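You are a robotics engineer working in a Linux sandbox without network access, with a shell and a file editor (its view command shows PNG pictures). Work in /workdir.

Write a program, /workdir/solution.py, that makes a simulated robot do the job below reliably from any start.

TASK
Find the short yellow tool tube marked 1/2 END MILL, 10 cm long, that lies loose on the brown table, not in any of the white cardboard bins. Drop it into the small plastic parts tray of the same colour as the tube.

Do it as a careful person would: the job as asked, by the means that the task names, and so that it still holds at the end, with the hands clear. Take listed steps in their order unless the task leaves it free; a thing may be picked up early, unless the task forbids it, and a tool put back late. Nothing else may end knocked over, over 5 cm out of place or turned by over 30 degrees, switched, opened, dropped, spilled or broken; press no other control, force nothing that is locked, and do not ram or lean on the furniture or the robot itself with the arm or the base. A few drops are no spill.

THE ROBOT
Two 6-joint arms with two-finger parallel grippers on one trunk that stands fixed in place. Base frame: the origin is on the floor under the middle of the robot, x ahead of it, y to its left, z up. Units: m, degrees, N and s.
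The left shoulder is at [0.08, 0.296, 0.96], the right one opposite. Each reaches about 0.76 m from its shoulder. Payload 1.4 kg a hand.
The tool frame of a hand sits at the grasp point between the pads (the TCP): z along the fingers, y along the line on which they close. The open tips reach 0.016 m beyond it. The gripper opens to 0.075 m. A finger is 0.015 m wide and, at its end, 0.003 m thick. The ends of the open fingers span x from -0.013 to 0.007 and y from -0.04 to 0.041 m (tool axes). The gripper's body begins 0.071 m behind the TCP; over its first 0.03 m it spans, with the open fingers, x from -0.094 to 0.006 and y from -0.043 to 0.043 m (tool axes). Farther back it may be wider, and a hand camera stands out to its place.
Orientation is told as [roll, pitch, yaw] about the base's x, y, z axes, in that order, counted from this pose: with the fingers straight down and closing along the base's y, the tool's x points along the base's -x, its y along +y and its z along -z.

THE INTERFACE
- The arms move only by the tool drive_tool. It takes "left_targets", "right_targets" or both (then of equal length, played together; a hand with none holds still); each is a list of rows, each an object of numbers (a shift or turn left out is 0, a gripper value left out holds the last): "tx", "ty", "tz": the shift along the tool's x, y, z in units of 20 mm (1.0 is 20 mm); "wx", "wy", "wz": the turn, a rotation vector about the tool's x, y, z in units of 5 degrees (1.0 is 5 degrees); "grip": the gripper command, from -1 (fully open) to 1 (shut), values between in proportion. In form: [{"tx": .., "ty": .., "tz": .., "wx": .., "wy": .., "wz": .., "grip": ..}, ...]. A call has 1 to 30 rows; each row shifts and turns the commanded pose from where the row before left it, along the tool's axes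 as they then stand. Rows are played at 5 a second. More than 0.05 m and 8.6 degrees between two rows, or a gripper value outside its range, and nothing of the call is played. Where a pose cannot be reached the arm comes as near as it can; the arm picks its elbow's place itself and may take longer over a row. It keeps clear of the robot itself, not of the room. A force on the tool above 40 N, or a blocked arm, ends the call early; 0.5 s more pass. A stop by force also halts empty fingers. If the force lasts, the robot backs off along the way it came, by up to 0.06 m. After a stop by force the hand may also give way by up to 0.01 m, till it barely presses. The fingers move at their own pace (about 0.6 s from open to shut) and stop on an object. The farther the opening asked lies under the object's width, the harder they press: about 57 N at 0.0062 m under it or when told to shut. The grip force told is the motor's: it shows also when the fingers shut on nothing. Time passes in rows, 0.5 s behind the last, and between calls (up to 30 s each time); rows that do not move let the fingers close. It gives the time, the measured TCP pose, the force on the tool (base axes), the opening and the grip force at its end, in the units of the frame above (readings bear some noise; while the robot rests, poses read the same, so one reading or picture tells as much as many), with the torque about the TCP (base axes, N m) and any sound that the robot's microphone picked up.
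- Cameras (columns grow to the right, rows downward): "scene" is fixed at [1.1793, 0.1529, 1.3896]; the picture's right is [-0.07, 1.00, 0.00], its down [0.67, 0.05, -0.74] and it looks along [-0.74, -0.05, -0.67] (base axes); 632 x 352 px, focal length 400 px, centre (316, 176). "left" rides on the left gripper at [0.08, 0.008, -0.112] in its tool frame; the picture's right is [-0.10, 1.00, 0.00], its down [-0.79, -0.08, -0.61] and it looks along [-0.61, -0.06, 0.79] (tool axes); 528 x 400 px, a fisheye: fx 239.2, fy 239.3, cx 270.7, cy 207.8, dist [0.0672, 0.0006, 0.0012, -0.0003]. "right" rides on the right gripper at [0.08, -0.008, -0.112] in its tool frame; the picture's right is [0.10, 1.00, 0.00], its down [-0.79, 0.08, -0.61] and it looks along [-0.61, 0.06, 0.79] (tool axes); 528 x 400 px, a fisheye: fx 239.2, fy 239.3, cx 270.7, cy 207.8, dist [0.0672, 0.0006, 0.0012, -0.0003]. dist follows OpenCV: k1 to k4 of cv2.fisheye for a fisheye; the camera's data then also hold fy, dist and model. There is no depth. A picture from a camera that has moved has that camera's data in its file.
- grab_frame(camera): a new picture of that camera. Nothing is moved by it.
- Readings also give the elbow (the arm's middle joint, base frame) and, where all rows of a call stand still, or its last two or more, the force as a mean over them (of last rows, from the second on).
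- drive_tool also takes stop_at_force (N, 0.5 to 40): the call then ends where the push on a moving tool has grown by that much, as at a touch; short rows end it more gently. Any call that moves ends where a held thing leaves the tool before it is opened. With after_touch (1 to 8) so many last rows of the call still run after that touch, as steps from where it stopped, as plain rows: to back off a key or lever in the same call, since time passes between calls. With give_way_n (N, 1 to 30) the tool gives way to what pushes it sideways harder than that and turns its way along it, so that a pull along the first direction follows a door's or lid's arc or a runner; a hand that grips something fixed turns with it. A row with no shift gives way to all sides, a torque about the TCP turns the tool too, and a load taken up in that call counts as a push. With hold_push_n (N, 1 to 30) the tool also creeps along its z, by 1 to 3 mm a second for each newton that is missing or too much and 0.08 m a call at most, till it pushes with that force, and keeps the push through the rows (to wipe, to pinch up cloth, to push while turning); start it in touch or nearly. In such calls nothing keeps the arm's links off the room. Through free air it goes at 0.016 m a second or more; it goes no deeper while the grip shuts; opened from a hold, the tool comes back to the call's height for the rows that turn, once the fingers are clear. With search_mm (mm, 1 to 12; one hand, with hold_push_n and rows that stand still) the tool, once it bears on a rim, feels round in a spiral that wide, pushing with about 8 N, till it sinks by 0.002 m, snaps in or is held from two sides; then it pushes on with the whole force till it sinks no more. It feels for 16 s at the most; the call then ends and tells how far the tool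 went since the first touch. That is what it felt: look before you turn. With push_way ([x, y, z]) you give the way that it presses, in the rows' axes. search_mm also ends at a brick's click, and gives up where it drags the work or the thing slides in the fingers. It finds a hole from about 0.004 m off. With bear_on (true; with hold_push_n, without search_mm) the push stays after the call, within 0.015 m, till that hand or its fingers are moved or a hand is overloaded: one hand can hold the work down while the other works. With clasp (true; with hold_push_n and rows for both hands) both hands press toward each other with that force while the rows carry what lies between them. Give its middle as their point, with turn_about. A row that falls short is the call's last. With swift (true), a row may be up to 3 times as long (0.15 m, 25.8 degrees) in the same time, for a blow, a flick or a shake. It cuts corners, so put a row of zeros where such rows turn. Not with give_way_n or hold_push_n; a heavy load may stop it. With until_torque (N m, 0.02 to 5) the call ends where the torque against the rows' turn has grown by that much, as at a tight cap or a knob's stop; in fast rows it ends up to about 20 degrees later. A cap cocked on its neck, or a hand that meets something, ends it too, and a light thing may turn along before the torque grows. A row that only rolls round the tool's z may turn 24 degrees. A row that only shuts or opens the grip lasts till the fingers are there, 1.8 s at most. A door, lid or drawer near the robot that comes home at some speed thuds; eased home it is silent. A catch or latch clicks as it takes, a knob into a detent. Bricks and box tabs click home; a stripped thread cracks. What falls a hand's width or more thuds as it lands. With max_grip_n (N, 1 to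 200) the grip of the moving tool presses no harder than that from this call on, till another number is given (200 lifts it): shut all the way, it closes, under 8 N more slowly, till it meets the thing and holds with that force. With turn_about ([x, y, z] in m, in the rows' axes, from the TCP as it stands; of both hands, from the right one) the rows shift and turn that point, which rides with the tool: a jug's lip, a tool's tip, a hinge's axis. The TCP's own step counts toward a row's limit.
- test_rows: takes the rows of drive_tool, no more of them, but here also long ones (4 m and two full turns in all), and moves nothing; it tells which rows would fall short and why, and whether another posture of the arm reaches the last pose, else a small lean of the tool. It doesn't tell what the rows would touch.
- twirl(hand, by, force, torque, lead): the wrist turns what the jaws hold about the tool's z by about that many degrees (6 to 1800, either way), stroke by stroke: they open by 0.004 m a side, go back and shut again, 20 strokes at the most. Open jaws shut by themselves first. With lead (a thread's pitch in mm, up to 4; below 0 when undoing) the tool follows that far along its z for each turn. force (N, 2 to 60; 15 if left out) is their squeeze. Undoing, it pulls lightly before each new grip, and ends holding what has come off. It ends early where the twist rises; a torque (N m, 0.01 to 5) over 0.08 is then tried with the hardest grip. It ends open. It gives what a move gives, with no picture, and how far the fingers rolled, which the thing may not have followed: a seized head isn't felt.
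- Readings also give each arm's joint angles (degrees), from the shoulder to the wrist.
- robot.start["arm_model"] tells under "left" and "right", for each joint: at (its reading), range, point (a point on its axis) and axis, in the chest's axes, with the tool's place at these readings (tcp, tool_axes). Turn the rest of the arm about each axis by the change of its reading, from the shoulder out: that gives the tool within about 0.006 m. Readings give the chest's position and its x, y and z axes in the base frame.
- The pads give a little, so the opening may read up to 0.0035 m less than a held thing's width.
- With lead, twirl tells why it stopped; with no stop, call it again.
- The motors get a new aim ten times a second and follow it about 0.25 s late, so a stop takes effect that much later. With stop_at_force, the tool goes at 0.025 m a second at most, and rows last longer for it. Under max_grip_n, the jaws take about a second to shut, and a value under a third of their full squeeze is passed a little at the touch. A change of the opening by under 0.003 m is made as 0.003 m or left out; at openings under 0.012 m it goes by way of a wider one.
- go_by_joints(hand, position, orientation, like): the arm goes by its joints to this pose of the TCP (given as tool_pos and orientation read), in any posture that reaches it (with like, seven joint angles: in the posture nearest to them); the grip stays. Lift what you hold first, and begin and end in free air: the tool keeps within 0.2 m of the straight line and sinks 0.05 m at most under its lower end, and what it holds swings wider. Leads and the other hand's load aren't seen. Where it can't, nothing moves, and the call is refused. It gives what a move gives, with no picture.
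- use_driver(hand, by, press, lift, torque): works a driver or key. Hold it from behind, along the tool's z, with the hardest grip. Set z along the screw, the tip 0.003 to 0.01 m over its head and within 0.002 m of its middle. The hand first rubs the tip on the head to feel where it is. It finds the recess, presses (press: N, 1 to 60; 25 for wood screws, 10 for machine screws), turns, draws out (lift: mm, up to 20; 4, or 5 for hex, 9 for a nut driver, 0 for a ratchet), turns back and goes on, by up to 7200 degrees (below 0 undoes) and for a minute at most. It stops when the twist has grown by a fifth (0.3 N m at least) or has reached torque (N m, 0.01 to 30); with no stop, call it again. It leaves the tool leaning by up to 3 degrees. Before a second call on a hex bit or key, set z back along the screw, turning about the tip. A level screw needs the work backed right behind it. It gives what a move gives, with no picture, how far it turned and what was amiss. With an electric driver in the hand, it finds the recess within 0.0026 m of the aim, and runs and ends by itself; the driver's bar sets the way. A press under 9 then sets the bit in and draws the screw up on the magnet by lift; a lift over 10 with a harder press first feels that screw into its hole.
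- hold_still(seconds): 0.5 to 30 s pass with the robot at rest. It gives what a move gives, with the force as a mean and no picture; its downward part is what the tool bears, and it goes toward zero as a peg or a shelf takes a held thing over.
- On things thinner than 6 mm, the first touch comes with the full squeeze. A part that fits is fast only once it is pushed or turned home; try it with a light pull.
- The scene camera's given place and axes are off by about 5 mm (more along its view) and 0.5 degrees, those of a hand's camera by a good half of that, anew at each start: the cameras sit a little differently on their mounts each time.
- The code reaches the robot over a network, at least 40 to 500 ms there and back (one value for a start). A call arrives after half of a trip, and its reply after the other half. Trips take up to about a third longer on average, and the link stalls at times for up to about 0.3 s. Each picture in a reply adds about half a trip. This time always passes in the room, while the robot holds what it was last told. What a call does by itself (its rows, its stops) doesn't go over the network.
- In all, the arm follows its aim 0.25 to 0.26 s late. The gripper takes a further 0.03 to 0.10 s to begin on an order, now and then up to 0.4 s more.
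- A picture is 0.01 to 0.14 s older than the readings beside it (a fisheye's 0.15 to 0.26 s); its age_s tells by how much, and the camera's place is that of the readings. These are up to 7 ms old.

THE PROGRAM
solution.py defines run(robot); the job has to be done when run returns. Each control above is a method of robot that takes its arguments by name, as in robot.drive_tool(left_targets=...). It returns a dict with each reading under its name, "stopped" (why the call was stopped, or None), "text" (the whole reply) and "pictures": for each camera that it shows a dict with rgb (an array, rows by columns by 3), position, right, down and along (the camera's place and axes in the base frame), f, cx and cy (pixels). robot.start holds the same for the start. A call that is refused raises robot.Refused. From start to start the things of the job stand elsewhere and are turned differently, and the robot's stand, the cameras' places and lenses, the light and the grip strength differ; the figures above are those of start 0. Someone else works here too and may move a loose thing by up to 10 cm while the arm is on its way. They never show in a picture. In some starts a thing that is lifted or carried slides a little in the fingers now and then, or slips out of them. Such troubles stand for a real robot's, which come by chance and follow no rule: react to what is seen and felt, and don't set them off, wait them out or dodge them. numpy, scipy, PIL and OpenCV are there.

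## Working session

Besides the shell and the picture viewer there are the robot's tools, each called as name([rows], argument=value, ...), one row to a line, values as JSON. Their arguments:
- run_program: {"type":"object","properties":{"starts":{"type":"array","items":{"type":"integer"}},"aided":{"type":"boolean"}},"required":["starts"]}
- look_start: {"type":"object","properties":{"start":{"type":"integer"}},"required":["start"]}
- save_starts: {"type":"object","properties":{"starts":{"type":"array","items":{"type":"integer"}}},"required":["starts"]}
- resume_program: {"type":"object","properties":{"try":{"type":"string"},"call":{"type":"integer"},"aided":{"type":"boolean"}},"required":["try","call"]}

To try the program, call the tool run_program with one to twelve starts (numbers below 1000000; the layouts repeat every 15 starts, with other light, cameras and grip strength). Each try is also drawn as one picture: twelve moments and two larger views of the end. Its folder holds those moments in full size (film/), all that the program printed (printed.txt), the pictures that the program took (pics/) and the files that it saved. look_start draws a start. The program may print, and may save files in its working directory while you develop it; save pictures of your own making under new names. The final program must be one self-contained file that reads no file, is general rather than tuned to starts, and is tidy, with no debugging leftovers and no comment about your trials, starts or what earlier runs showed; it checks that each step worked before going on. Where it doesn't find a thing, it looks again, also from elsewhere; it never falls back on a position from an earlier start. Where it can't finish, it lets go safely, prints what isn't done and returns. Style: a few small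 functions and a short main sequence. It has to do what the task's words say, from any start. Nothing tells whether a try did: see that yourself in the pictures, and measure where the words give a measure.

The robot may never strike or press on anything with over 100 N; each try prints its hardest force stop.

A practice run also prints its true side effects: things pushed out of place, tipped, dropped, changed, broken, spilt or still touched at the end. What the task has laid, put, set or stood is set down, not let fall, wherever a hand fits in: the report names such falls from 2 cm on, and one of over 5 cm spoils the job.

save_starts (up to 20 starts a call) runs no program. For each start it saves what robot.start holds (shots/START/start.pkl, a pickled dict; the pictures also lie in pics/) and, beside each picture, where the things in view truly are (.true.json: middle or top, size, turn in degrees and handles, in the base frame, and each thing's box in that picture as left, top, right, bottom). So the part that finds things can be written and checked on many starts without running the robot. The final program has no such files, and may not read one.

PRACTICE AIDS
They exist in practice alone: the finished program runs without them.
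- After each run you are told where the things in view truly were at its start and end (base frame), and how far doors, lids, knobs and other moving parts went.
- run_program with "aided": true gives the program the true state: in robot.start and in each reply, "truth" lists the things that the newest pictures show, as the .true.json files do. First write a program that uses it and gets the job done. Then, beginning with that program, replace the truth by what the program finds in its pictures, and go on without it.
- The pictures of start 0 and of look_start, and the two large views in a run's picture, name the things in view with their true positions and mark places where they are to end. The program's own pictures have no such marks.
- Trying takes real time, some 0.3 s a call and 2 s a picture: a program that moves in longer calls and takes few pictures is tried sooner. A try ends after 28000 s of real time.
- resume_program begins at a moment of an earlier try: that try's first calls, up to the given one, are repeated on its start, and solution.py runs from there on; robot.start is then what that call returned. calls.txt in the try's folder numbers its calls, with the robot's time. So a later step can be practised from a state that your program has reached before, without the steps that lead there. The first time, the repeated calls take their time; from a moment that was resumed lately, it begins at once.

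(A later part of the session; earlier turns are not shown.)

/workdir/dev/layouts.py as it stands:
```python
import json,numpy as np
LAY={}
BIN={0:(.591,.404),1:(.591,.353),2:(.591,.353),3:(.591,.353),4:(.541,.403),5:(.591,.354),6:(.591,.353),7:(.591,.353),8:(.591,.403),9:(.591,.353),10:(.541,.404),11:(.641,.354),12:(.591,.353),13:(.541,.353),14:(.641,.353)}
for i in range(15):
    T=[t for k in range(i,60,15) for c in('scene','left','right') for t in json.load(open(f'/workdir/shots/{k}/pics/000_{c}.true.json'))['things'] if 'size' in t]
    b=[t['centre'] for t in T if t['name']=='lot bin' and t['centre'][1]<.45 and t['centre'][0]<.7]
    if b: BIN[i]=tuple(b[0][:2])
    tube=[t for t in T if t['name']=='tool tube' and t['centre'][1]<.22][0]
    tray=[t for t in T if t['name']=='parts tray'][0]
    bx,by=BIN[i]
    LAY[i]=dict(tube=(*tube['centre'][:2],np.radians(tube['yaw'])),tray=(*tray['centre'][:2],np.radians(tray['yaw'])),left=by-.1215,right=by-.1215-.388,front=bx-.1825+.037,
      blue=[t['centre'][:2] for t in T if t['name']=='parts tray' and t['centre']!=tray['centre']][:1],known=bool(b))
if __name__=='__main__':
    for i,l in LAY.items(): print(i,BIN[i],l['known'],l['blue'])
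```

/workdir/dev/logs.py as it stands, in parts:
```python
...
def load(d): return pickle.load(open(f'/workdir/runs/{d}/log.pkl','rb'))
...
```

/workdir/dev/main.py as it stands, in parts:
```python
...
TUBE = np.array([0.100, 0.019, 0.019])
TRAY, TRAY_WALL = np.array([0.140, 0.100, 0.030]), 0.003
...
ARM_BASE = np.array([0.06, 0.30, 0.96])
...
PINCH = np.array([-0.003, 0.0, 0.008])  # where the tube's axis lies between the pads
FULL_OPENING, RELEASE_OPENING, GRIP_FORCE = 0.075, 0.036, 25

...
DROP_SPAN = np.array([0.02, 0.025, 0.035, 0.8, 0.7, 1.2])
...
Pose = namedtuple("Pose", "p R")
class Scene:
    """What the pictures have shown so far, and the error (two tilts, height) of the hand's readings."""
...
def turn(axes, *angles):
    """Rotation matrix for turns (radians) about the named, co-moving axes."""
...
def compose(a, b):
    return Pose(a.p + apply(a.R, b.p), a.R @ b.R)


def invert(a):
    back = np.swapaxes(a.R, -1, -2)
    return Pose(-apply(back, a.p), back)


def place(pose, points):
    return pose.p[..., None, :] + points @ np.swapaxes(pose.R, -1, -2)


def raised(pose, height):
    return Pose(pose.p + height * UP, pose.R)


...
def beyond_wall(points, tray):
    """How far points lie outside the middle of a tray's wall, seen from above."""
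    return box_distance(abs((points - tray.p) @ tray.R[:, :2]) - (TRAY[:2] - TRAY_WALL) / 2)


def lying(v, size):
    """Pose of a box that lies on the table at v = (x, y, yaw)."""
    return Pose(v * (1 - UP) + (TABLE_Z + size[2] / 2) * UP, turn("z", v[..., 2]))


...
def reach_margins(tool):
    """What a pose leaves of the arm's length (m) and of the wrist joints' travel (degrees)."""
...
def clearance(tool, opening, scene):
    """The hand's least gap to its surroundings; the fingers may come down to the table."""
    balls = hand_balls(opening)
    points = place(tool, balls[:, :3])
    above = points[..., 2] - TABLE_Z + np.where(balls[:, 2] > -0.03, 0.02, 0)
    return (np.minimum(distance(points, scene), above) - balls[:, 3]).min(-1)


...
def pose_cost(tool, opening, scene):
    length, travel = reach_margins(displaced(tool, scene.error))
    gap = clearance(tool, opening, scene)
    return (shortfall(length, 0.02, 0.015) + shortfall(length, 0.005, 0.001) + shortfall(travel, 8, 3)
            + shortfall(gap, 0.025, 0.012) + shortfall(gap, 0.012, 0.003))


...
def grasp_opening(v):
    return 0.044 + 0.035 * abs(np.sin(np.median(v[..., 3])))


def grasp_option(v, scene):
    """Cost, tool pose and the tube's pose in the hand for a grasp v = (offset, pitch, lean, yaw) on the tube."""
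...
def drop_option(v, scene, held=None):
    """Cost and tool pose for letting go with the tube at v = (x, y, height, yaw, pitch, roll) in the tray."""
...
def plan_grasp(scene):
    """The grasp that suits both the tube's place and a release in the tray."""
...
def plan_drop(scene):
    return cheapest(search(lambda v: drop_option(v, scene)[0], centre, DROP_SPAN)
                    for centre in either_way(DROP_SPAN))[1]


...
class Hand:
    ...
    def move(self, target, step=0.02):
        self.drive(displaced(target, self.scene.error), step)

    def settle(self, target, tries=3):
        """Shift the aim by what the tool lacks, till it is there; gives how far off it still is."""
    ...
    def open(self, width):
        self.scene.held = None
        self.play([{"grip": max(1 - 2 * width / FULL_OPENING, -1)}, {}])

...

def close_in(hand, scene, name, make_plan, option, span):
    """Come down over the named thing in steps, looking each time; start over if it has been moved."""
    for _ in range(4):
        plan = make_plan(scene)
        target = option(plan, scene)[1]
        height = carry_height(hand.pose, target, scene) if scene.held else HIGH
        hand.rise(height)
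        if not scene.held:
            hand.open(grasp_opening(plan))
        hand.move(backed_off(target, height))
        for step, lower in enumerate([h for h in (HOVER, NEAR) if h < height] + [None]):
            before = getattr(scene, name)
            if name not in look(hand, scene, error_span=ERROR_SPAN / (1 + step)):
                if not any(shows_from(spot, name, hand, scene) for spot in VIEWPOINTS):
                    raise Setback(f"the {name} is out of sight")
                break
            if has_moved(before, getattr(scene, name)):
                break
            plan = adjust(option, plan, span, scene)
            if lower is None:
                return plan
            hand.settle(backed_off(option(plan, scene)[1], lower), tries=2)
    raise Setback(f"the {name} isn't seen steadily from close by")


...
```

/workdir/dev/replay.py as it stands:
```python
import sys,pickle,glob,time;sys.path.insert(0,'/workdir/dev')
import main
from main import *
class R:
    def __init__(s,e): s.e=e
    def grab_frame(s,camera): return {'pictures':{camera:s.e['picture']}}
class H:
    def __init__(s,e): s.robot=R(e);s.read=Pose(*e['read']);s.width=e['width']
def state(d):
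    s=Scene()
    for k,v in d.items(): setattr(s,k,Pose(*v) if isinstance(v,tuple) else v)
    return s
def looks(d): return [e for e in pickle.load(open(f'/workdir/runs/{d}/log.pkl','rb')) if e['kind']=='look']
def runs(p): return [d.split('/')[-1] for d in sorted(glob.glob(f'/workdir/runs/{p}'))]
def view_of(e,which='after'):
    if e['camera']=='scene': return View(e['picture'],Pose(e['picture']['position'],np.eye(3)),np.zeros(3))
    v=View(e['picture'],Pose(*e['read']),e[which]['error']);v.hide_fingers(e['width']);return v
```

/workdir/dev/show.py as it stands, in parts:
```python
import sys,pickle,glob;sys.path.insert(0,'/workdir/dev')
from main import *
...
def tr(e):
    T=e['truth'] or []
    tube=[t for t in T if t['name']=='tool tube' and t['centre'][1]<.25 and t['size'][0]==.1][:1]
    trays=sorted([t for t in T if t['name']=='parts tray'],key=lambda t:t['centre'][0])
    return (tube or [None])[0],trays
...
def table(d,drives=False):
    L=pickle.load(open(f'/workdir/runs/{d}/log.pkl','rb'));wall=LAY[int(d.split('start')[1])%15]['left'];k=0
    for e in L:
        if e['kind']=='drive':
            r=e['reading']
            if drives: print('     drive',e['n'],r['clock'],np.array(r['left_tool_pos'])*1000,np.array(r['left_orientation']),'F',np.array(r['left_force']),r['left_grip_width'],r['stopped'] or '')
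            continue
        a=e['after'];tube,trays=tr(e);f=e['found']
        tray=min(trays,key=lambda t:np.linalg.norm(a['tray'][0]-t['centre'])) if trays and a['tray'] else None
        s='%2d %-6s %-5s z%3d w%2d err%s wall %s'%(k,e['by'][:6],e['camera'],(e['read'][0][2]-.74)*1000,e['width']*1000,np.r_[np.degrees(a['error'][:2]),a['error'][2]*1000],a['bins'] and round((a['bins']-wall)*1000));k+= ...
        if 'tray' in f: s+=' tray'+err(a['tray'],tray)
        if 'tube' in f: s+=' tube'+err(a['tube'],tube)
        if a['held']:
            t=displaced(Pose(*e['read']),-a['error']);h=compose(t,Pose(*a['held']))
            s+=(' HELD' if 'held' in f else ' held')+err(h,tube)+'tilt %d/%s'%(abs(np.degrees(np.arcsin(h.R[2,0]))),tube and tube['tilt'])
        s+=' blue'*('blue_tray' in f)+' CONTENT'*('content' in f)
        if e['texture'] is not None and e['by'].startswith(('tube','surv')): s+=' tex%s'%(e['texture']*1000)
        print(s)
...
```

run_program(starts=[5,7,39,40,41,42,43,44], aided=true)

```text
start 5: the program ran to its end; ended at 60 s after 35 calls; force stops 0; side effects: none; picture: runs/011_start5/film.png
truly, at the start (base frame, m): tool tube middle [0.549, 0.152, 0.749], turned -111.0 degrees; parts tray middle [0.581, -0.083, 0.755], turned -57.0 degrees; tool tube middle [0.527, 0.515, 0.759], turned -4.0 degrees; end mill middle [0.503, 0.594, 0.75], turned -1.0 degrees; tool tube middle [0.531, 0.564, 0.753], turned 7.0 degrees; tool tube middle [0.504, 0.633, 0.756], turned -168.0 degrees; tool tube middle [0.533, 0.377, 0.753], turned -177.0 degrees; tool tube middle [0.522, 0.687, 0.759], turned 8.0 degrees; tool tube middle [0.623, 0.446, 0.756], turned 0.0 degrees; lot bin middle [0.591, 0.354, 0.838], turned -90.0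 degrees; lot bin middle [0.595, 0.602, 0.838], turned -90.0 degrees; drill bit middle [0.62, 0.413, 0.747], turned -176.0 degrees
truly, at the end (base frame, m): tool tube middle [0.588, -0.084, 0.752], turned 118.0 degrees; parts tray middle [0.581, -0.083, 0.755], turned -57.0 degrees; flange nut middle [0.823, -0.01, 0.751], turned -50.0 degrees; flange nut middle [0.823, 0.03, 0.751], turned -70.0 degrees; flange nut middle [0.823, 0.07, 0.751], turned -90.0 degrees; tool tube middle [0.62, 0.27, 0.756], turned 3.0 degrees; parts tray middle [0.843, 0.03, 0.755], turned -90.0 degrees; flange nut middle [0.863, -0.01, 0.751], turned 10.0 degrees; flange nut middle [0.863, 0.03, 0.751], turned -10.0 degrees; flange nut middle [0.863, 0.07, 0.751], turned -30.0 degrees; drill bit middle [0.595, 0.313, 0.748], turned -176.0 degrees; lot bin middle [0.591, 0.354, 0.838], turned -90.0 degrees; tool tube middle [0.533, 0.377, 0.753], turned -177.0 degrees
Done: the tube lies in the yellow tray.
clock 60.0 looks 10

start 7: the program ran to its end; ended at 107 s after 52 calls; force stops 0; side effects: none; picture: runs/011_start7/film.png
truly, at the start (base frame, m): tool tube middle [0.509, 0.094, 0.749], turned 79.0 degrees; parts tray middle [0.488, -0.073, 0.755], turned -105.0 degrees; tool tube middle [0.533, 0.377, 0.753], turned -177.0 degrees; drill bit middle [0.596, 0.312, 0.748], turned -176.0 degrees; tool tube middle [0.62, 0.27, 0.756], turned 3.0 degrees; lot bin middle [0.591, 0.353, 0.838], turned -90.0 degrees; drill bit middle [0.62, 0.413, 0.747], turned -176.0 degrees; tool tube middle [0.527, 0.515, 0.759], turned -4.0 degrees; tool tube middle [0.623, 0.446, 0.756], turned 0.0 degrees; flange nut middle [0.718, 0.07, 0.751], turned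 -90.0 degrees
truly, at the end (base frame, m): tool tube middle [0.492, -0.071, 0.752], turned -108.0 degrees; parts tray middle [0.488, -0.073, 0.755], turned -105.0 degrees; flange nut middle [0.718, -0.01, 0.751], turned -50.0 degrees; flange nut middle [0.718, 0.03, 0.751], turned -70.0 degrees; flange nut middle [0.718, 0.07, 0.751], turned -90.0 degrees; parts tray middle [0.738, 0.03, 0.755], turned -90.0 degrees; flange nut middle [0.758, -0.01, 0.751], turned 10.0 degrees; flange nut middle [0.758, 0.03, 0.751], turned -10.0 degrees; flange nut middle [0.758, 0.07, 0.751], turned -30.0 degrees; tool tube middle [0.62, 0.27, 0.756], turned 3.0 degrees; drill bit middle [0.596, 0.312, 0.748], turned -176.0 degrees; lot bin middle [0.591, 0.353, 0.838], turned -90.0 degrees
CUT stopped in row 8 (left hand): the held thing left the tool; the commanded pose is now the measured one []
Setback: the arm stopped: stopped in row 8 (left hand): the held thing left the tool; the commanded pose is now the measured one.
Done: the tube lies in the yellow tray.
clock 106.3 looks 14

start 39: the program ran to its end; ended at 64 s after 34 calls; force stops 0; side effects: none; picture: runs/011_start39/film.png
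truly, at the start (base frame, m): tool tube middle [0.494, 0.155, 0.749], turned -91.0 degrees; parts tray middle [0.596, 0.006, 0.755], turned -63.0 degrees; tool tube middle [0.533, 0.377, 0.753], turned -177.0 degrees; tool tube middle [0.62, 0.27, 0.756], turned 3.0 degrees; drill bit middle [0.596, 0.312, 0.748], turned -176.0 degrees; lot bin middle [0.591, 0.353, 0.838], turned -90.0 degrees; drill bit middle [0.62, 0.413, 0.747], turned -176.0 degrees; tool tube middle [0.527, 0.515, 0.759], turned -4.0 degrees; tool tube middle [0.623, 0.446, 0.756], turned 0.0 degrees
truly, at the end (base frame, m): tool tube middle [0.593, 0.008, 0.752], turned 115.0 degrees; parts tray middle [0.596, 0.006, 0.755], turned -63.0 degrees; flange nut middle [0.799, 0.03, 0.751], turned -70.0 degrees; tool tube middle [0.62, 0.27, 0.756], turned 3.0 degrees; flange nut middle [0.799, -0.01, 0.751], turned -50.0 degrees; flange nut middle [0.799, 0.07, 0.751], turned -90.0 degrees; parts tray middle [0.819, 0.03, 0.755], turned -90.0 degrees; flange nut middle [0.839, 0.03, 0.751], turned -10.0 degrees; drill bit middle [0.596, 0.312, 0.748], turned -176.0 degrees; flange nut middle [0.839, -0.01, 0.751], turned 10.0 degrees; flange nut middle [0.839, 0.07, 0.751], turned -30.0 degrees; lot bin middle [0.591, 0.353, 0.838], turned -90.0 degrees; tool tube middle [0.533, 0.377, 0.753], turned -177.0 degrees; drill bit middle [0.62, 0.413, 0.747], turned -176.0 degrees
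Done: the tube lies in the yellow tray.
clock 63.5 looks 10

start 40: the program ran to its end; ended at 57 s after 31 calls; force stops 0; side effects: none; picture: runs/011_start40/film.png
truly, at the start (base frame, m): tool tube middle [0.666, 0.172, 0.749], turned 16.0 degrees; parts tray middle [0.698, -0.032, 0.755], turned 94.0 degrees; tool tube middle [0.57, 0.32, 0.756], turned 3.0 degrees; drill bit middle [0.546, 0.362, 0.748], turned -176.0 degrees; tool tube middle [0.483, 0.427, 0.753], turned -177.0 degrees; lot bin middle [0.541, 0.403, 0.838], turned -90.0 degrees; drill bit middle [0.57, 0.463, 0.747], turned -176.0 degrees; tool tube middle [0.573, 0.496, 0.756], turned 0.0 degrees; tool tube middle [0.477, 0.565, 0.759], turned -4.0 degrees
truly, at the end (base frame, m): tool tube middle [0.696, -0.03, 0.752], turned -82.0 degrees; parts tray middle [0.698, -0.032, 0.755], turned 94.0 degrees; flange nut middle [0.84, -0.002, 0.751], turned -50.0 degrees; flange nut middle [0.84, 0.038, 0.751], turned -70.0 degrees; flange nut middle [0.84, 0.078, 0.751], turned -90.0 degrees; parts tray middle [0.86, 0.038, 0.755], turned -90.0 degrees; flange nut middle [0.88, -0.002, 0.751], turned 10.0 degrees; flange nut middle [0.88, 0.038, 0.751], turned -10.0 degrees; flange nut middle [0.88, 0.078, 0.751], turned -30.0 degrees; tool tube middle [0.57, 0.32, 0.756], turned 3.0 degrees; drill bit middle [0.546, 0.362, 0.748], turned -176.0 degrees; lot bin middle [0.541, 0.403, 0.838], turned -90.0 degrees; small carton middle [0.837, 0.348, 0.76], turned 38.0 degrees
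Done: the tube lies in the yellow tray.
clock 56.3 looks 10

start 41: the program ran to its end; ended at 112 s after 72 calls; force stops 0; side effects: none; picture: runs/011_start41/film.png
truly, at the start (base frame, m): tool tube middle [0.528, 0.16, 0.749], turned -168.0 degrees; parts tray middle [0.573, -0.038, 0.755], turned -41.0 degrees; tool tube middle [0.583, 0.377, 0.753], turned -177.0 degrees; drill bit middle [0.646, 0.312, 0.748], turned -176.0 degrees; tool tube middle [0.67, 0.27, 0.756], turned 3.0 degrees; lot bin middle [0.641, 0.353, 0.838], turned -90.0 degrees; drill bit middle [0.67, 0.413, 0.747], turned -176.0 degrees; tool tube middle [0.577, 0.515, 0.759], turned -4.0 degrees
truly, at the end (base frame, m): tool tube middle [0.574, -0.035, 0.752], turned 137.0 degrees; parts tray middle [0.571, -0.037, 0.755], turned -41.0 degrees; tool tube middle [0.67, 0.27, 0.756], turned 3.0 degrees; flange nut middle [0.853, -0.01, 0.751], turned -50.0 degrees; flange nut middle [0.853, 0.03, 0.751], turned -70.0 degrees; flange nut middle [0.853, 0.07, 0.751], turned -90.0 degrees; parts tray middle [0.873, 0.03, 0.755], turned -90.0 degrees; drill bit middle [0.646, 0.312, 0.748], turned -176.0 degrees; flange nut middle [0.893, -0.01, 0.751], turned 10.0 degrees; flange nut middle [0.893, 0.03, 0.751], turned -10.0 degrees; flange nut middle [0.893, 0.07, 0.751], turned -30.0 degrees; lot bin middle [0.641, 0.353, 0.838], turned -90.0 degrees; tool tube middle [0.583, 0.377, 0.753], turned -177.0 degrees
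CUT stopped in row 7 (left hand): the held thing left the tool; the commanded pose is now the measured one []
Setback: the arm stopped: stopped in row 7 (left hand): the held thing left the tool; the commanded pose is now the measured one.
CUT stopped in row 8 (left hand): the held thing left the tool; the commanded pose is now the measured one []
Setback: the arm stopped: stopped in row 8 (left hand): the held thing left the tool; the commanded pose is now the measured one.
CUT stopped in row 14 (left hand): the held thing left the tool; the commanded pose is now the measured one []
Setback: the arm stopped: stopped in row 14 (left hand): the held thing left the tool; the commanded pose is now the measured one.
Done: the tube lies in the yellow tray.
clock 111.4 looks 19

start 42: the program ran to its end; ended at 62 s after 35 calls; force stops 0; side effects: none; picture: runs/011_start42/film.png
truly, at the start (base frame, m): tool tube middle [0.62, 0.056, 0.749], turned -162.0 degrees; parts tray middle [0.655, -0.095, 0.755], turned 9.0 degrees; tool tube middle [0.533, 0.377, 0.753], turned -177.0 degrees; tool tube middle [0.62, 0.27, 0.756], turned 3.0 degrees; drill bit middle [0.596, 0.312, 0.748], turned -176.0 degrees; lot bin middle [0.591, 0.353, 0.838], turned -90.0 degrees
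truly, at the end (base frame, m): tool tube middle [0.656, -0.085, 0.752], turned 175.0 degrees; parts tray middle [0.655, -0.095, 0.755], turned 9.0 degrees; flange nut middle [0.811, -0.01, 0.751], turned -50.0 degrees; flange nut middle [0.811, 0.03, 0.751], turned -70.0 degrees; flange nut middle [0.811, 0.07, 0.751], turned -90.0 degrees; parts tray middle [0.831, 0.03, 0.755], turned -90.0 degrees; flange nut middle [0.851, -0.01, 0.751], turned 10.0 degrees; flange nut middle [0.851, 0.03, 0.751], turned -10.0 degrees; flange nut middle [0.851, 0.07, 0.751], turned -30.0 degrees; tool tube middle [0.62, 0.27, 0.756], turned 3.0 degrees; drill bit middle [0.596, 0.312, 0.748], turned -176.0 degrees; lot bin middle [0.591, 0.353, 0.838], turned -90.0 degrees; tool tube middle [0.533, 0.377, 0.753], turned -177.0 degrees
Done: the tube lies in the yellow tray.
clock 61.7 looks 10

start 43: the program ran to its end; ended at 58 s after 35 calls; force stops 0; side effects: none; picture: runs/011_start43/film.png
truly, at the start (base frame, m): tool tube middle [0.447, 0.107, 0.749], turned -105.0 degrees; parts tray middle [0.507, -0.047, 0.755], turned -69.0 degrees; tool tube middle [0.483, 0.377, 0.753], turned -177.0 degrees; tool tube middle [0.57, 0.27, 0.756], turned 3.0 degrees; drill bit middle [0.546, 0.312, 0.748], turned -176.0 degrees; lot bin middle [0.541, 0.353, 0.838], turned -90.0 degrees; flange nut middle [0.703, -0.01, 0.751], turned -50.0 degrees
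truly, at the end (base frame, m): tool tube middle [0.504, -0.053, 0.752], turned 101.0 degrees; parts tray middle [0.507, -0.047, 0.755], turned -69.0 degrees; flange nut middle [0.703, -0.01, 0.751], turned -50.0 degrees; flange nut middle [0.703, 0.03, 0.751], turned -70.0 degrees; flange nut middle [0.703, 0.07, 0.751], turned -90.0 degrees; parts tray middle [0.723, 0.03, 0.755], turned -90.0 degrees; flange nut middle [0.743, -0.01, 0.751], turned 10.0 degrees; flange nut middle [0.743, 0.03, 0.751], turned -10.0 degrees; flange nut middle [0.743, 0.07, 0.751], turned -30.0 degrees; tool tube middle [0.57, 0.27, 0.756], turned 3.0 degrees; drill bit middle [0.546, 0.312, 0.748], turned -176.0 degrees; lot bin middle [0.541, 0.353, 0.838], turned -90.0 degrees; tool tube middle [0.483, 0.377, 0.753], turned -177.0 degrees
Done: the tube lies in the yellow tray.
clock 58.2 looks 10

start 44: the program ran to its end; ended at 69 s after 39 calls; force stops 0; side effects: none; picture: runs/011_start44/film.png
truly, at the start (base frame, m): tool tube middle [0.54, 0.091, 0.749], turned -119.0 degrees; parts tray middle [0.634, -0.071, 0.755], turned -161.0 degrees; tool tube middle [0.577, 0.515, 0.759], turned -4.0 degrees; end mill middle [0.553, 0.594, 0.75], turned -1.0 degrees; tool tube middle [0.583, 0.377, 0.753], turned -177.0 degrees; tool tube middle [0.581, 0.564, 0.753], turned 7.0 degrees; tool tube middle [0.554, 0.633, 0.756], turned -168.0 degrees; tool tube middle [0.572, 0.687, 0.759], turned 8.0 degrees
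truly, at the end (base frame, m): tool tube middle [0.634, -0.064, 0.752], turned -169.0 degrees; parts tray middle [0.634, -0.071, 0.755], turned -161.0 degrees; flange nut middle [0.762, -0.01, 0.751], turned -50.0 degrees; flange nut middle [0.762, 0.03, 0.751], turned -70.0 degrees; flange nut middle [0.762, 0.07, 0.751], turned -90.0 degrees; parts tray middle [0.782, 0.03, 0.755], turned -90.0 degrees; flange nut middle [0.802, -0.01, 0.751], turned 10.0 degrees; flange nut middle [0.802, 0.03, 0.751], turned -10.0 degrees; flange nut middle [0.802, 0.07, 0.751], turned -30.0 degrees; tool tube middle [0.67, 0.27, 0.756], turned 3.0 degrees; drill bit middle [0.645, 0.313, 0.748], turned -176.0 degrees; lot bin middle [0.641, 0.354, 0.838], turned -90.0 degrees; tool tube middle [0.583, 0.377, 0.753], turned -177.0 degrees
Done: the tube lies in the yellow tray.
clock 68.5 looks 12
```

```bash
cd /workdir && python dev/show.py t 011_start41 011_start5 | cut -c1-150; python dev/show.py d 011_start41 | grep -B3 stopped | cut -c1-100; python dev/show.py s 011_start41 3 4 7 8 11 12 13 14 15 16 17 18
```

```text
== 011_start41
 0 shows_ left  z259 w74 err[-2. -3. 10.] wall 2 tray(-2 3 0|-1) tube(2 -1 0|-1) blue
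 1 close_ left  z149 w43 err[-0. -3.  8.] wall -2 tray(3 0 0|0) tube(4 -3 0|0)
 2 close_ left  z 83 w43 err[ 0. -3.  7.] wall -2 tray(0 -3 0|-1) tube(-7 5 -1|0)
 3 close_ left  z144 w43 err[-0. -3.  7.] wall -8 tray(2 -7 0|-1) tube(3 -8 0|-1)
 4 close_ left  z148 w43 err[-0. -3.  8.] wall -10 tray(5 -10 0|-1) tube(6 -11 0|0) blue
 5 close_ left  z 72 w43 err[-0. -3.  9.] wall -10 tray(5 -10 0|-1) tube(5 -9 0|0)
 6 close_ left  z 57 w43 err[-0. -3.  9.] wall -10 tray(2 -8 0|-1) tube(4 -9 0|0)
 7 shows_ left  z270 w35 err[-1. -4. 13.] wall -4 tray(-8 0 0|0) tube(-7 -2 0|0) blue
 8 close_ left  z151 w43 err[-0. -4. 11.] wall -10 tray(7 -8 0|0) tube(7 -9 0|0) blue
 9 close_ left  z 88 w43 err[ 0. -4.  9.] wall -10 tray(5 -8 0|0) tube(5 -10 0|0)
10 close_ left  z 49 w43 err[ 1. -4.  8.] wall -10 tray(2 -10 0|0) tube(3 -11 0|0)
11 shows_ left  z271 w35 err[-0. -5. 12.] wall -8 tray(-10 -3 0|0) tube(-11 -5 0|-1) blue
12 close_ left  z153 w43 err[ 0. -5.  8.] wall -10 tray(1 -7 0|0) tube(0 -8 0|0)
13 close_ left  z 83 w43 err[ 1. -4.  7.] wall -10 tray(2 -8 0|0) tube(1 -9 0|0)
14 close_ left  z 53 w43 err[ 1. -4.  7.] wall -10 tray(2 -8 0|0) tube(2 -9 0|-1)
15 pick   left  z 77 w18 err[ 1. -4.  7.] wall -10 tray(5 -10 0|0) HELD(4 -9 2|0)tilt 3/2
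16 shows_ left  z267 w35 err[-0. -5. 11.] wall -4 tray(-9 0 0|1) blue CONTENT
17 shows_ scene z267 w35 err[-0. -5. 11.] wall -4 tray(2 -7 0|1) CONTENT
18 survey left  z154 w35 err[-0. -5. 13.] wall -4 tray(-5 -15 0|0) blue CONTENT tex[ 16.  69. 107. 163.]
== 011_start5
 0 shows_ left  z263 w75 err[ 2.  1. -2.] wall -8 tray(-21 3 0|-3) tube(-2 -4 0|-6) blue
 1 close_ left  z135 w44 err[2. 1. 1.] wall -6 tube(-14 2 0|-3) blue
 2 close_ left  z 75 w44 err[2. 1. 3.] wall -6 tube(-10 2 0|-3) blue
 3 close_ left  z 43 w44 err[2. 1. 3.] wall -6 tube(-8 3 0|-3)
 4 pick   left  z 74 w18 err[2. 1. 3.] wall -6 HELD(-6 2 0|-3)tilt 2/1
 5 close_ left  z 78 w18 err[2. 1. 0.] wall -6 tray(5 1 0|-4) held(5 4 4|-3)tilt 6/6 blue
 6 close_ left  z 56 w18 err[2. 1. 1.] wall -6 tray(7 4 0|-4) held(4 6 5|-3)tilt 10/10 blue
 7 shows_ left  z262 w35 err[2. 1. 0.] wall -8 tray(-18 3 0|-3) blue CONTENT
 8 shows_ scene z262 w35 err[2. 1. 0.] wall 0 tray(-11 2 0|0) CONTENT
 9 survey left  z145 w35 err[3. 1. 1.] wall 0 tray(-1 1 0|-3) blue CONTENT tex[ 19.  95. 148. 183.]
     drive 5 33.8 [589.  79. 767.] [ -2. -26.  10.] F [ 2. -1.  2.] 0.0439 
     drive 2 34.8 [589.  79. 767.] [ -2. -26.  10.] F [ 5. -2.  4.] 0.0439 
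     drive 3 37.1 [588.  84. 766.] [ -1. -26.  10.] F [-2.  0.  3.] 0.0187 
     drive 8 39.4 [584.  85. 812.] [ -0. -25.   9.] F [-0. -0.  0.] 0.0 stopped in row 7 (left hand)
--
     drive 5 64.0 [583.  82. 784.] [ -2. -25.  10.] F [ 0. -0.  1.] 0.0439 
     drive 4 65.4 [578.  85. 765.] [ -1. -23.  10.] F [-3.  1.  4.] 0.0439 
     drive 3 67.6 [578.  86. 765.] [ -1. -23.  10.] F [-6.  4.  4.] 0.0187 
     drive 8 70.0 [576.  87. 822.] [ -0. -22.  10.] F [-11.   6.  -2.] 0.0 stopped in row 8 (left ha
--
     drive 8 95.4 [566.  96. 817.] [  0. -21.  14.] F [ 0. -0. -2.] 0.0187 
15 pick   left  z 77 w18 err[ 1. -4.  7.] wall -10 tray(5 -10 0|0) HELD(4 -9 2|0)tilt 3/2
     drive 2 96.9 [566.  96. 831.] [  0. -21.  14.] F [ 5. -2. -0.] 0.0187 
     drive 14 101.2 [576. -41. 847.] [  6. -36. -43.] F [ 3. -3.  0.] 0.0 stopped in row 14 (left ha
```

View /tmp/m0.png

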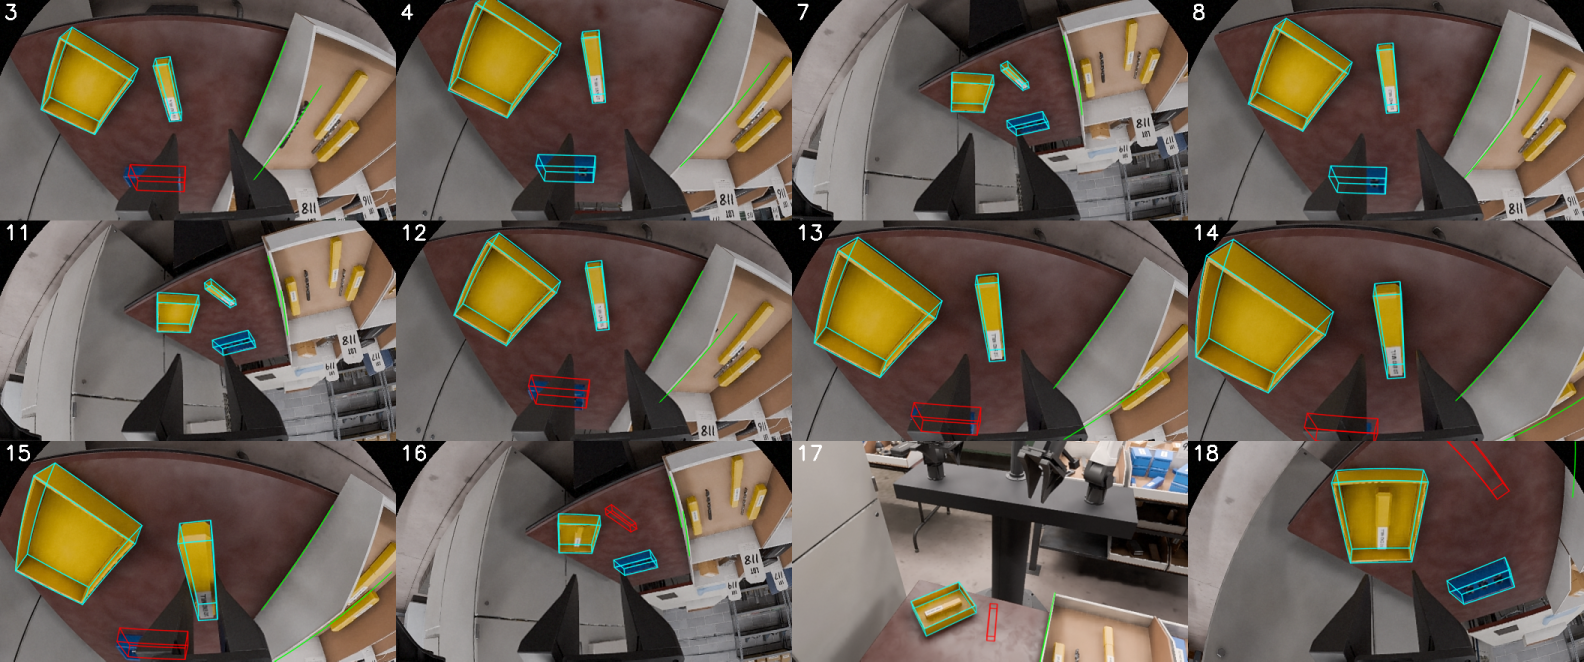

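```bash
cd /workdir && sed 's/= 0.075, 0.036, 25/= 0.075, 0.036, 45/' dev/main.py | cat - dev/wrap.py > solution.py && grep -n "GRIP_FORCE =" solution.py
```

```text
23:FULL_OPENING, RELEASE_OPENING, GRIP_FORCE = 0.075, 0.036, 45
```

run_program(starts=[41,30], aided=true)

```text
start 41: the program ran to its end; ended at 52 s after 35 calls; force stops 0; side effects: none; picture: runs/012_start41/film.png
truly, at the start (base frame, m): tool tube middle [0.528, 0.16, 0.749], turned -168.0 degrees; parts tray middle [0.573, -0.038, 0.755], turned -41.0 degrees; tool tube middle [0.583, 0.377, 0.753], turned -177.0 degrees; drill bit middle [0.646, 0.312, 0.748], turned -176.0 degrees; tool tube middle [0.67, 0.27, 0.756], turned 3.0 degrees; lot bin middle [0.641, 0.353, 0.838], turned -90.0 degrees; drill bit middle [0.67, 0.413, 0.747], turned -176.0 degrees; tool tube middle [0.577, 0.515, 0.759], turned -4.0 degrees
truly, at the end (base frame, m): tool tube middle [0.575, -0.043, 0.752], turned 142.0 degrees; parts tray middle [0.573, -0.038, 0.755], turned -41.0 degrees; tool tube middle [0.67, 0.27, 0.756], turned 3.0 degrees; flange nut middle [0.853, 0.03, 0.751], turned -70.0 degrees; flange nut middle [0.853, 0.07, 0.751], turned -90.0 degrees; parts tray middle [0.873, 0.03, 0.755], turned -90.0 degrees; drill bit middle [0.646, 0.312, 0.748], turned -176.0 degrees; flange nut middle [0.893, -0.01, 0.751], turned 10.0 degrees; flange nut middle [0.893, 0.03, 0.751], turned -10.0 degrees; flange nut middle [0.893, 0.07, 0.751], turned -30.0 degrees; lot bin middle [0.641, 0.353, 0.838], turned -90.0 degrees; tool tube middle [0.583, 0.377, 0.753], turned -177.0 degrees
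Done: the tube lies in the yellow tray.
clock 51.6 looks 10

start 30: the program ran to its end; ended at 61 s after 34 calls; force stops 0; side effects: none; picture: runs/012_start30/film.png
truly, at the start (base frame, m): tool tube middle [0.513, 0.188, 0.749], turned -18.0 degrees; parts tray middle [0.762, 0.06, 0.755], turned 150.0 degrees; tool tube middle [0.533, 0.427, 0.753], turned -177.0 degrees; drill bit middle [0.596, 0.362, 0.748], turned -176.0 degrees; tool tube middle [0.62, 0.32, 0.756], turned 3.0 degrees; lot bin middle [0.591, 0.403, 0.838], turned -90.0 degrees; drill bit middle [0.62, 0.463, 0.747], turned -176.0 degrees
truly, at the end (base frame, m): tool tube middle [0.755, 0.057, 0.752], turned -17.0 degrees; parts tray middle [0.762, 0.06, 0.755], turned 150.0 degrees; flange nut middle [0.89, 0.09, 0.751], turned -50.0 degrees; flange nut middle [0.89, 0.13, 0.751], turned -70.0 degrees; tool tube middle [0.62, 0.32, 0.756], turned 3.0 degrees; flange nut middle [0.89, 0.17, 0.751], turned -90.0 degrees; parts tray middle [0.91, 0.13, 0.755], turned -90.0 degrees; flange nut middle [0.93, 0.09, 0.751], turned 10.0 degrees; flange nut middle [0.93, 0.13, 0.751], turned -10.0 degrees; flange nut middle [0.93, 0.17, 0.751], turned -30.0 degrees; drill bit middle [0.596, 0.362, 0.748], turned -176.0 degrees; lot bin middle [0.591, 0.403, 0.838], turned -90.0 degrees; small carton middle [0.887, 0.348, 0.76], turned 38.0 degrees; tool tube middle [0.533, 0.427, 0.753], turned -177.0 degrees; drill bit middle [0.62, 0.463, 0.747], turned -176.0 degrees; tool tube middle [0.623, 0.496, 0.756], turned 0.0 degrees
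truly, parts that move: horizontal mill emergency stop slides from 0 (shut) to 8 (open) mm: 0 at the start, 0 to 0 on the way, 0 at the end
Done: the tube lies in the yellow tray.
clock 60.5 looks 10
```

```bash
cd /workdir && python dev/show.py t 012_start41 012_start30 | cut -c1-150; cat > dev/events.py <<'E'
import sys;sys.path.insert(0,'/workdir/dev')
from replay import *
from show import tr
for p in sys.argv[1:]:
  for d in runs(p):
    L=pickle.load(open(f'/workdir/runs/{d}/log.pkl','rb'));last=None;ev=[];fresh=True;w=None
    for e in L:
        if e['kind']=='drive':
            r=e['reading']
            if r['stopped']: ev.append('SLIP@z%d'%((r['left_tool_pos'][2]-.74)*1000) if 'left the tool' in r['stopped'] else 'STOP '+r['stopped'][:60]);fresh=False
            if .012<r['left_grip_width']<.025: w=(r['left_grip_width'],r['left_gripper_force']);fresh=False
            continue
        t,_=tr(e)
        if t and fresh:
            if last is not None and np.linalg.norm(np.subtract(t['centre'],last))>.01: ev.append('moved %d'%(1000*np.linalg.norm(np.subtract(t['centre'],last))))
            last=t['centre']
        if e['by']=='close_in' and ('tray' if e['before']['held'] else 'tube') not in e['found']: ev.append('UNSEEN')
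    tex=[int(e['texture'][2]*1000) for e in L if e['kind']=='look' and e['by'] in('survey',) and e['texture'] is not None]
    print(d,ev,w,tex)
E
python dev/events.py '01*'
```

```text
== 012_start41
 0 shows_ left  z259 w74 err[-1. -4. 11.] wall -2 tray(-5 0 0|0) tube(-2 -4 0|-1) blue
 1 close_ left  z149 w43 err[ 0. -3.  8.] wall -6 tray(2 -2 0|0) tube(2 -5 0|0)
 2 close_ left  z 85 w43 err[ 0. -3.  8.] wall -6 tray(0 -3 0|0) tube(1 -7 0|0)
 3 close_ left  z 52 w43 err[ 0. -3.  8.] wall -6 tray(-1 -3 0|0) tube(0 -8 0|0)
 4 pick   left  z 80 w18 err[ 0. -4.  8.] wall -6 tray(1 -5 0|0) HELD(0 -7 2|0)tilt 2/3
 5 close_ left  z103 w18 err[-1. -4. 12.] wall -6 tray(-2 -16 0|0) held(-2 -13 3|1)tilt 7/8 blue
 6 close_ left  z 63 w18 err[-1. -4. 13.] wall -6 tray(-1 -16 0|0) held(-2 -15 3|1)tilt 7/9 blue
 7 shows_ left  z274 w36 err[-1. -4. 15.] wall 0 tray(-5 5 0|1) blue CONTENT
 8 shows_ scene z274 w36 err[-1. -4. 15.] wall -4 tray(2 -8 0|0) CONTENT
 9 survey left  z160 w36 err[-0. -4. 15.] wall -4 tray(-1 -15 0|0) blue CONTENT tex[ 16.  78. 126. 197.]
== 012_start30
 0 shows_ left  z259 w75 err[-2. -3.  3.] wall -12 tray(-16 -10 0|-1) tube(-5 -10 0|-1) blue
 1 close_ left  z137 w45 err[-2. -3.  5.] wall -12 tray(-9 -1 0|-3) tube(1 -1 0|0) blue
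 2 close_ left  z 80 w45 err[-2. -3.  6.] wall -12 tray(-6 -2 0|-3) tube(2 -1 0|0) blue
 3 close_ left  z 48 w45 err[-1. -2.  7.] wall -12 tray(-10 -3 0|-3) tube(3 -2 0|0) blue
 4 pick   left  z 82 w18 err[-1. -2.  7.] wall -12 held(5 -5 1|-1)tilt 1/3
 5 close_ left  z110 w18 err[-2. -2. 12.] wall -12 tray(-3 -1 0|-2) held(1 -5 3|-2)tilt 22/25 blue
 6 close_ left  z 83 w18 err[-2. -2. 17.] wall -12 tray(4 0 0|-2) held(7 -5 4|-1)tilt 23/26
 7 shows_ left  z278 w36 err[-3. -1. 15.] wall -8 tray(-13 -3 0|-2) blue
 8 shows_ scene z278 w36 err[-3. -1. 15.] wall 0 tray(1 2 0|0) CONTENT
 9 survey left  z154 w36 err[-2. -1. 15.] wall 0 tray(-2 3 0|-1) blue CONTENT tex[ 16.  99. 166. 201.]
010_start18 ['moved 99'] (0.0186, 20.8) [169]
010_start27 [] (0.0187, 21.9) [213]
010_start29 [] (0.0186, 21.7) [187]
010_start30 ['moved 86', 'SLIP@z77'] (0.0186, 21.5) [159]
010_start31 ['moved 50'] (0.0186, 20.7) [172]
010_start32 [] (0.0187, 22.2) [210]
010_start33 [] (0.0186, 26.4) [189]
010_start34 [] (0.0186, 23.5) [131]
010_start35 [] (0.0186, 24.9) [168]
010_start36 [] (0.0187, 21.6) [130]
010_start37 ['moved 63'] (0.0186, 23.2) [151]
010_start38 [] (0.0187, 21.1) [166]
011_start39 [] (0.0186, 22.5) [134]
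011_start40 [] (0.0186, 21.8) [179]
011_start41 ['moved 58', 'moved 33', 'SLIP@z71', 'SLIP@z82', 'SLIP@z107'] (0.0187, 21.7) [107]
011_start42 [] (0.0186, 23.2) [191]
011_start43 [] (0.0187, 22.8) [158]
011_start44 ['moved 87'] (0.0185, 24.5) [192]
011_start5 [] (0.0186, 22.5) [148]
011_start7 ['SLIP@z82'] (0.0186, 23.0) [200]
012_start30 [] (0.0185, 44.3) [165]
012_start41 [] (0.0182, 49.4) [125]
```

```bash
cd /workdir && cat > /tmp/t2.py <<'E'
import sys;sys.path.insert(0,'/workdir/dev')
from replay import *
from show import tr
from layouts import LAY
for d in runs('00[89]*')+runs('01*'):
    L=looks(d);T=[tr(e)[0] for e in L if not e['before']['held']];n=next((i for i,e in enumerate(L) if e['by']=='pick'),len(L))
    T=[t for t in (tr(e)[0] for e in L[:n]) if t][:6]
    if not T: continue
    a,b=np.array(T[0]['centre']),np.array(T[-1]['centre'])
    if np.linalg.norm(a-b)>.03:
        l=LAY[int(d.split('start')[1])%15];tube=lying(np.array([*b[:2],np.radians(T[-1]['yaw'])]),TUBE);pts=place(tube,np.linspace(-.05,.05,11)[:,None]*[1,0,0])
        print(d,a[:2],b[:2],T[0]['yaw'],T[-1]['yaw'],'wall gap %d'%((l['left']-pts[:,1].max()-.0095)*1000),'tray gap %d'%((beyond_wall(pts,lying(np.array(l['tray']),TRAY)).min()-.011)*1000),'reach %.3f -> %.3f'%(np.hypot(*(a-ARM_BASE)[:2]),np.hypot(*(b-ARM_BASE)[:2])))
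E
python /tmp/t2.py
cat > /tmp/t3.py <<'E'
import sys;sys.path.insert(0,'/workdir/dev')
from main import *
from layouts import LAY
from multiprocessing import Pool
def job(k):
    rng=np.random.default_rng(k);l=LAY[k%15];s=Scene();s.bins=l['left'];s.tray=lying(np.array(l['tray']),TRAY)
    while True:
        a=rng.uniform(0,7);r=rng.uniform(.04,.1);v=np.array(l['tube'])+[r*np.cos(a),r*np.sin(a),rng.uniform(-.5,.5)];s.tube=lying(v,TUBE)
        pts=place(s.tube,np.linspace(-.05,.05,11)[:,None]*[1,0,0]);wg=l['left']-pts[:,1].max()-.0095;tg=beyond_wall(pts,s.tray).min()-.011
        if wg>.003 and tg>.003 and v[0]>l['front']-.02: break
    p=plan_grasp(s);c,tool,s.held=grasp_option(p,s);d=plan_drop(s);c2,t2=drop_option(d,s)
    return k%15,*v,wg,tg,c,clearance(tool,grasp_opening(p),s),reach_margins(tool)[0],c2,*p
with Pool(2) as P: r=np.array(P.map(job,range(150)))
np.set_printoptions(precision=3,suppress=True,linewidth=200)
print('lay x y yaw wallgap traygap cost clear reach dropcost plan')
print(r[(r[:,7]<.007)|(r[:,8]<.002)|(r[:,9]>25)])
E
OMP_NUM_THREADS=1 python /tmp/t3.py
```

```text
008_start16 [1. 0.] [1. 0.] -12.0 -11.0 wall gap 58 tray gap 98 reach 0.582 -> 0.501
009_start20 [1. 0.] [0. 0.] -111.0 -115.0 wall gap 15 tray gap 149 reach 0.511 -> 0.451
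009_start22 [1. 0.] [1. 0.] 79.0 77.0 wall gap 124 tray gap 16 reach 0.494 -> 0.580
010_start18 [1. 0.] [0. 0.] -45.0 -40.0 wall gap 169 tray gap 57 reach 0.513 -> 0.516
010_start30 [1. 0.] [1. 0.] -18.0 -19.0 wall gap 149 tray gap 85 reach 0.467 -> 0.520
010_start31 [1. 0.] [1. 0.] -12.0 -12.0 wall gap 85 tray gap 86 reach 0.582 -> 0.583
010_start37 [1. 0.] [1. 0.] 79.0 79.0 wall gap 36 tray gap 90 reach 0.494 -> 0.522
011_start41 [1. 0.] [1. 0.] -168.0 -171.0 wall gap 126 tray gap 28 reach 0.488 -> 0.568
011_start44 [1. 0.] [1. 0.] -119.0 -121.0 wall gap 118 tray gap 37 reach 0.524 -> 0.611
lay x y yaw wallgap traygap cost clear reach dropcost plan
[[  2.      0.7     0.217  -0.035   0.003   0.194  84.366  -0.01    0.013   0.775   0.02   -0.803   0.596  -0.062]
 [  2.      0.786   0.198  -0.019   0.023   0.202 117.097  -0.007   0.005   1.045   0.036   0.628   0.399   3.842]]
```

```bash
cd /workdir && sed -i 's/= 0.075, 0.036, 25/= 0.075, 0.036, 30/' dev/main.py && cat > dev/wrap_sab.py <<'E'

# ---------------- practice: let go at awkward places first ----------------
_deliver = deliver
SAB = {'n': 0}
def deliver(hand, scene):
    SAB['n'] += 1
    if SAB['n'] > 2:
        return _deliver(hand, scene)
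    rng = np.random.default_rng(int(1e4 * sum(hand.robot.start['left_tool_pos'])) + SAB['n'])
    plan = close_in(hand, scene, "tray", plan_drop, drop_option, DROP_SPAN)
    release = drop_option(plan, scene)[1]
    tube = compose(release, scene.held)
    for _ in range(200):
        kind = rng.integers(4)
        shift, yaw = [([rng.uniform(.024, .045), rng.uniform(-.02, .02)], 0), ([rng.uniform(.07, .11), rng.uniform(-.02, .02)], 0),
                      ([rng.uniform(-.02, .02), rng.uniform(.02, .06)], rng.uniform(-1, 1)), ([rng.uniform(-.03, .03), rng.uniform(.062, .07)], 0)][kind]
        shift = np.r_[shift * rng.choice([-1, 1], 2), 0]
        p = scene.tray.p + scene.tray.R @ shift; p[2] = tube.p[2] + 0.04
        target = compose(Pose(p, turn("z", yaw) @ tube.R), invert(scene.held))
        if pose_cost(target, 0.036, scene) < 4 and p[1] > scene.bins - 0.33 and p[0] > 0.47: break
    print('SAB', kind, np.round(shift * 1000), round(yaw, 2))
    hand.move(raised(hand.pose, 0.02)); hand.move(target); hand.settle(target, 1); hand.open(RELEASE_OPENING)
E
cat dev/main.py dev/wrap.py dev/wrap_sab.py > solution.py
```

```text
(no output)
```

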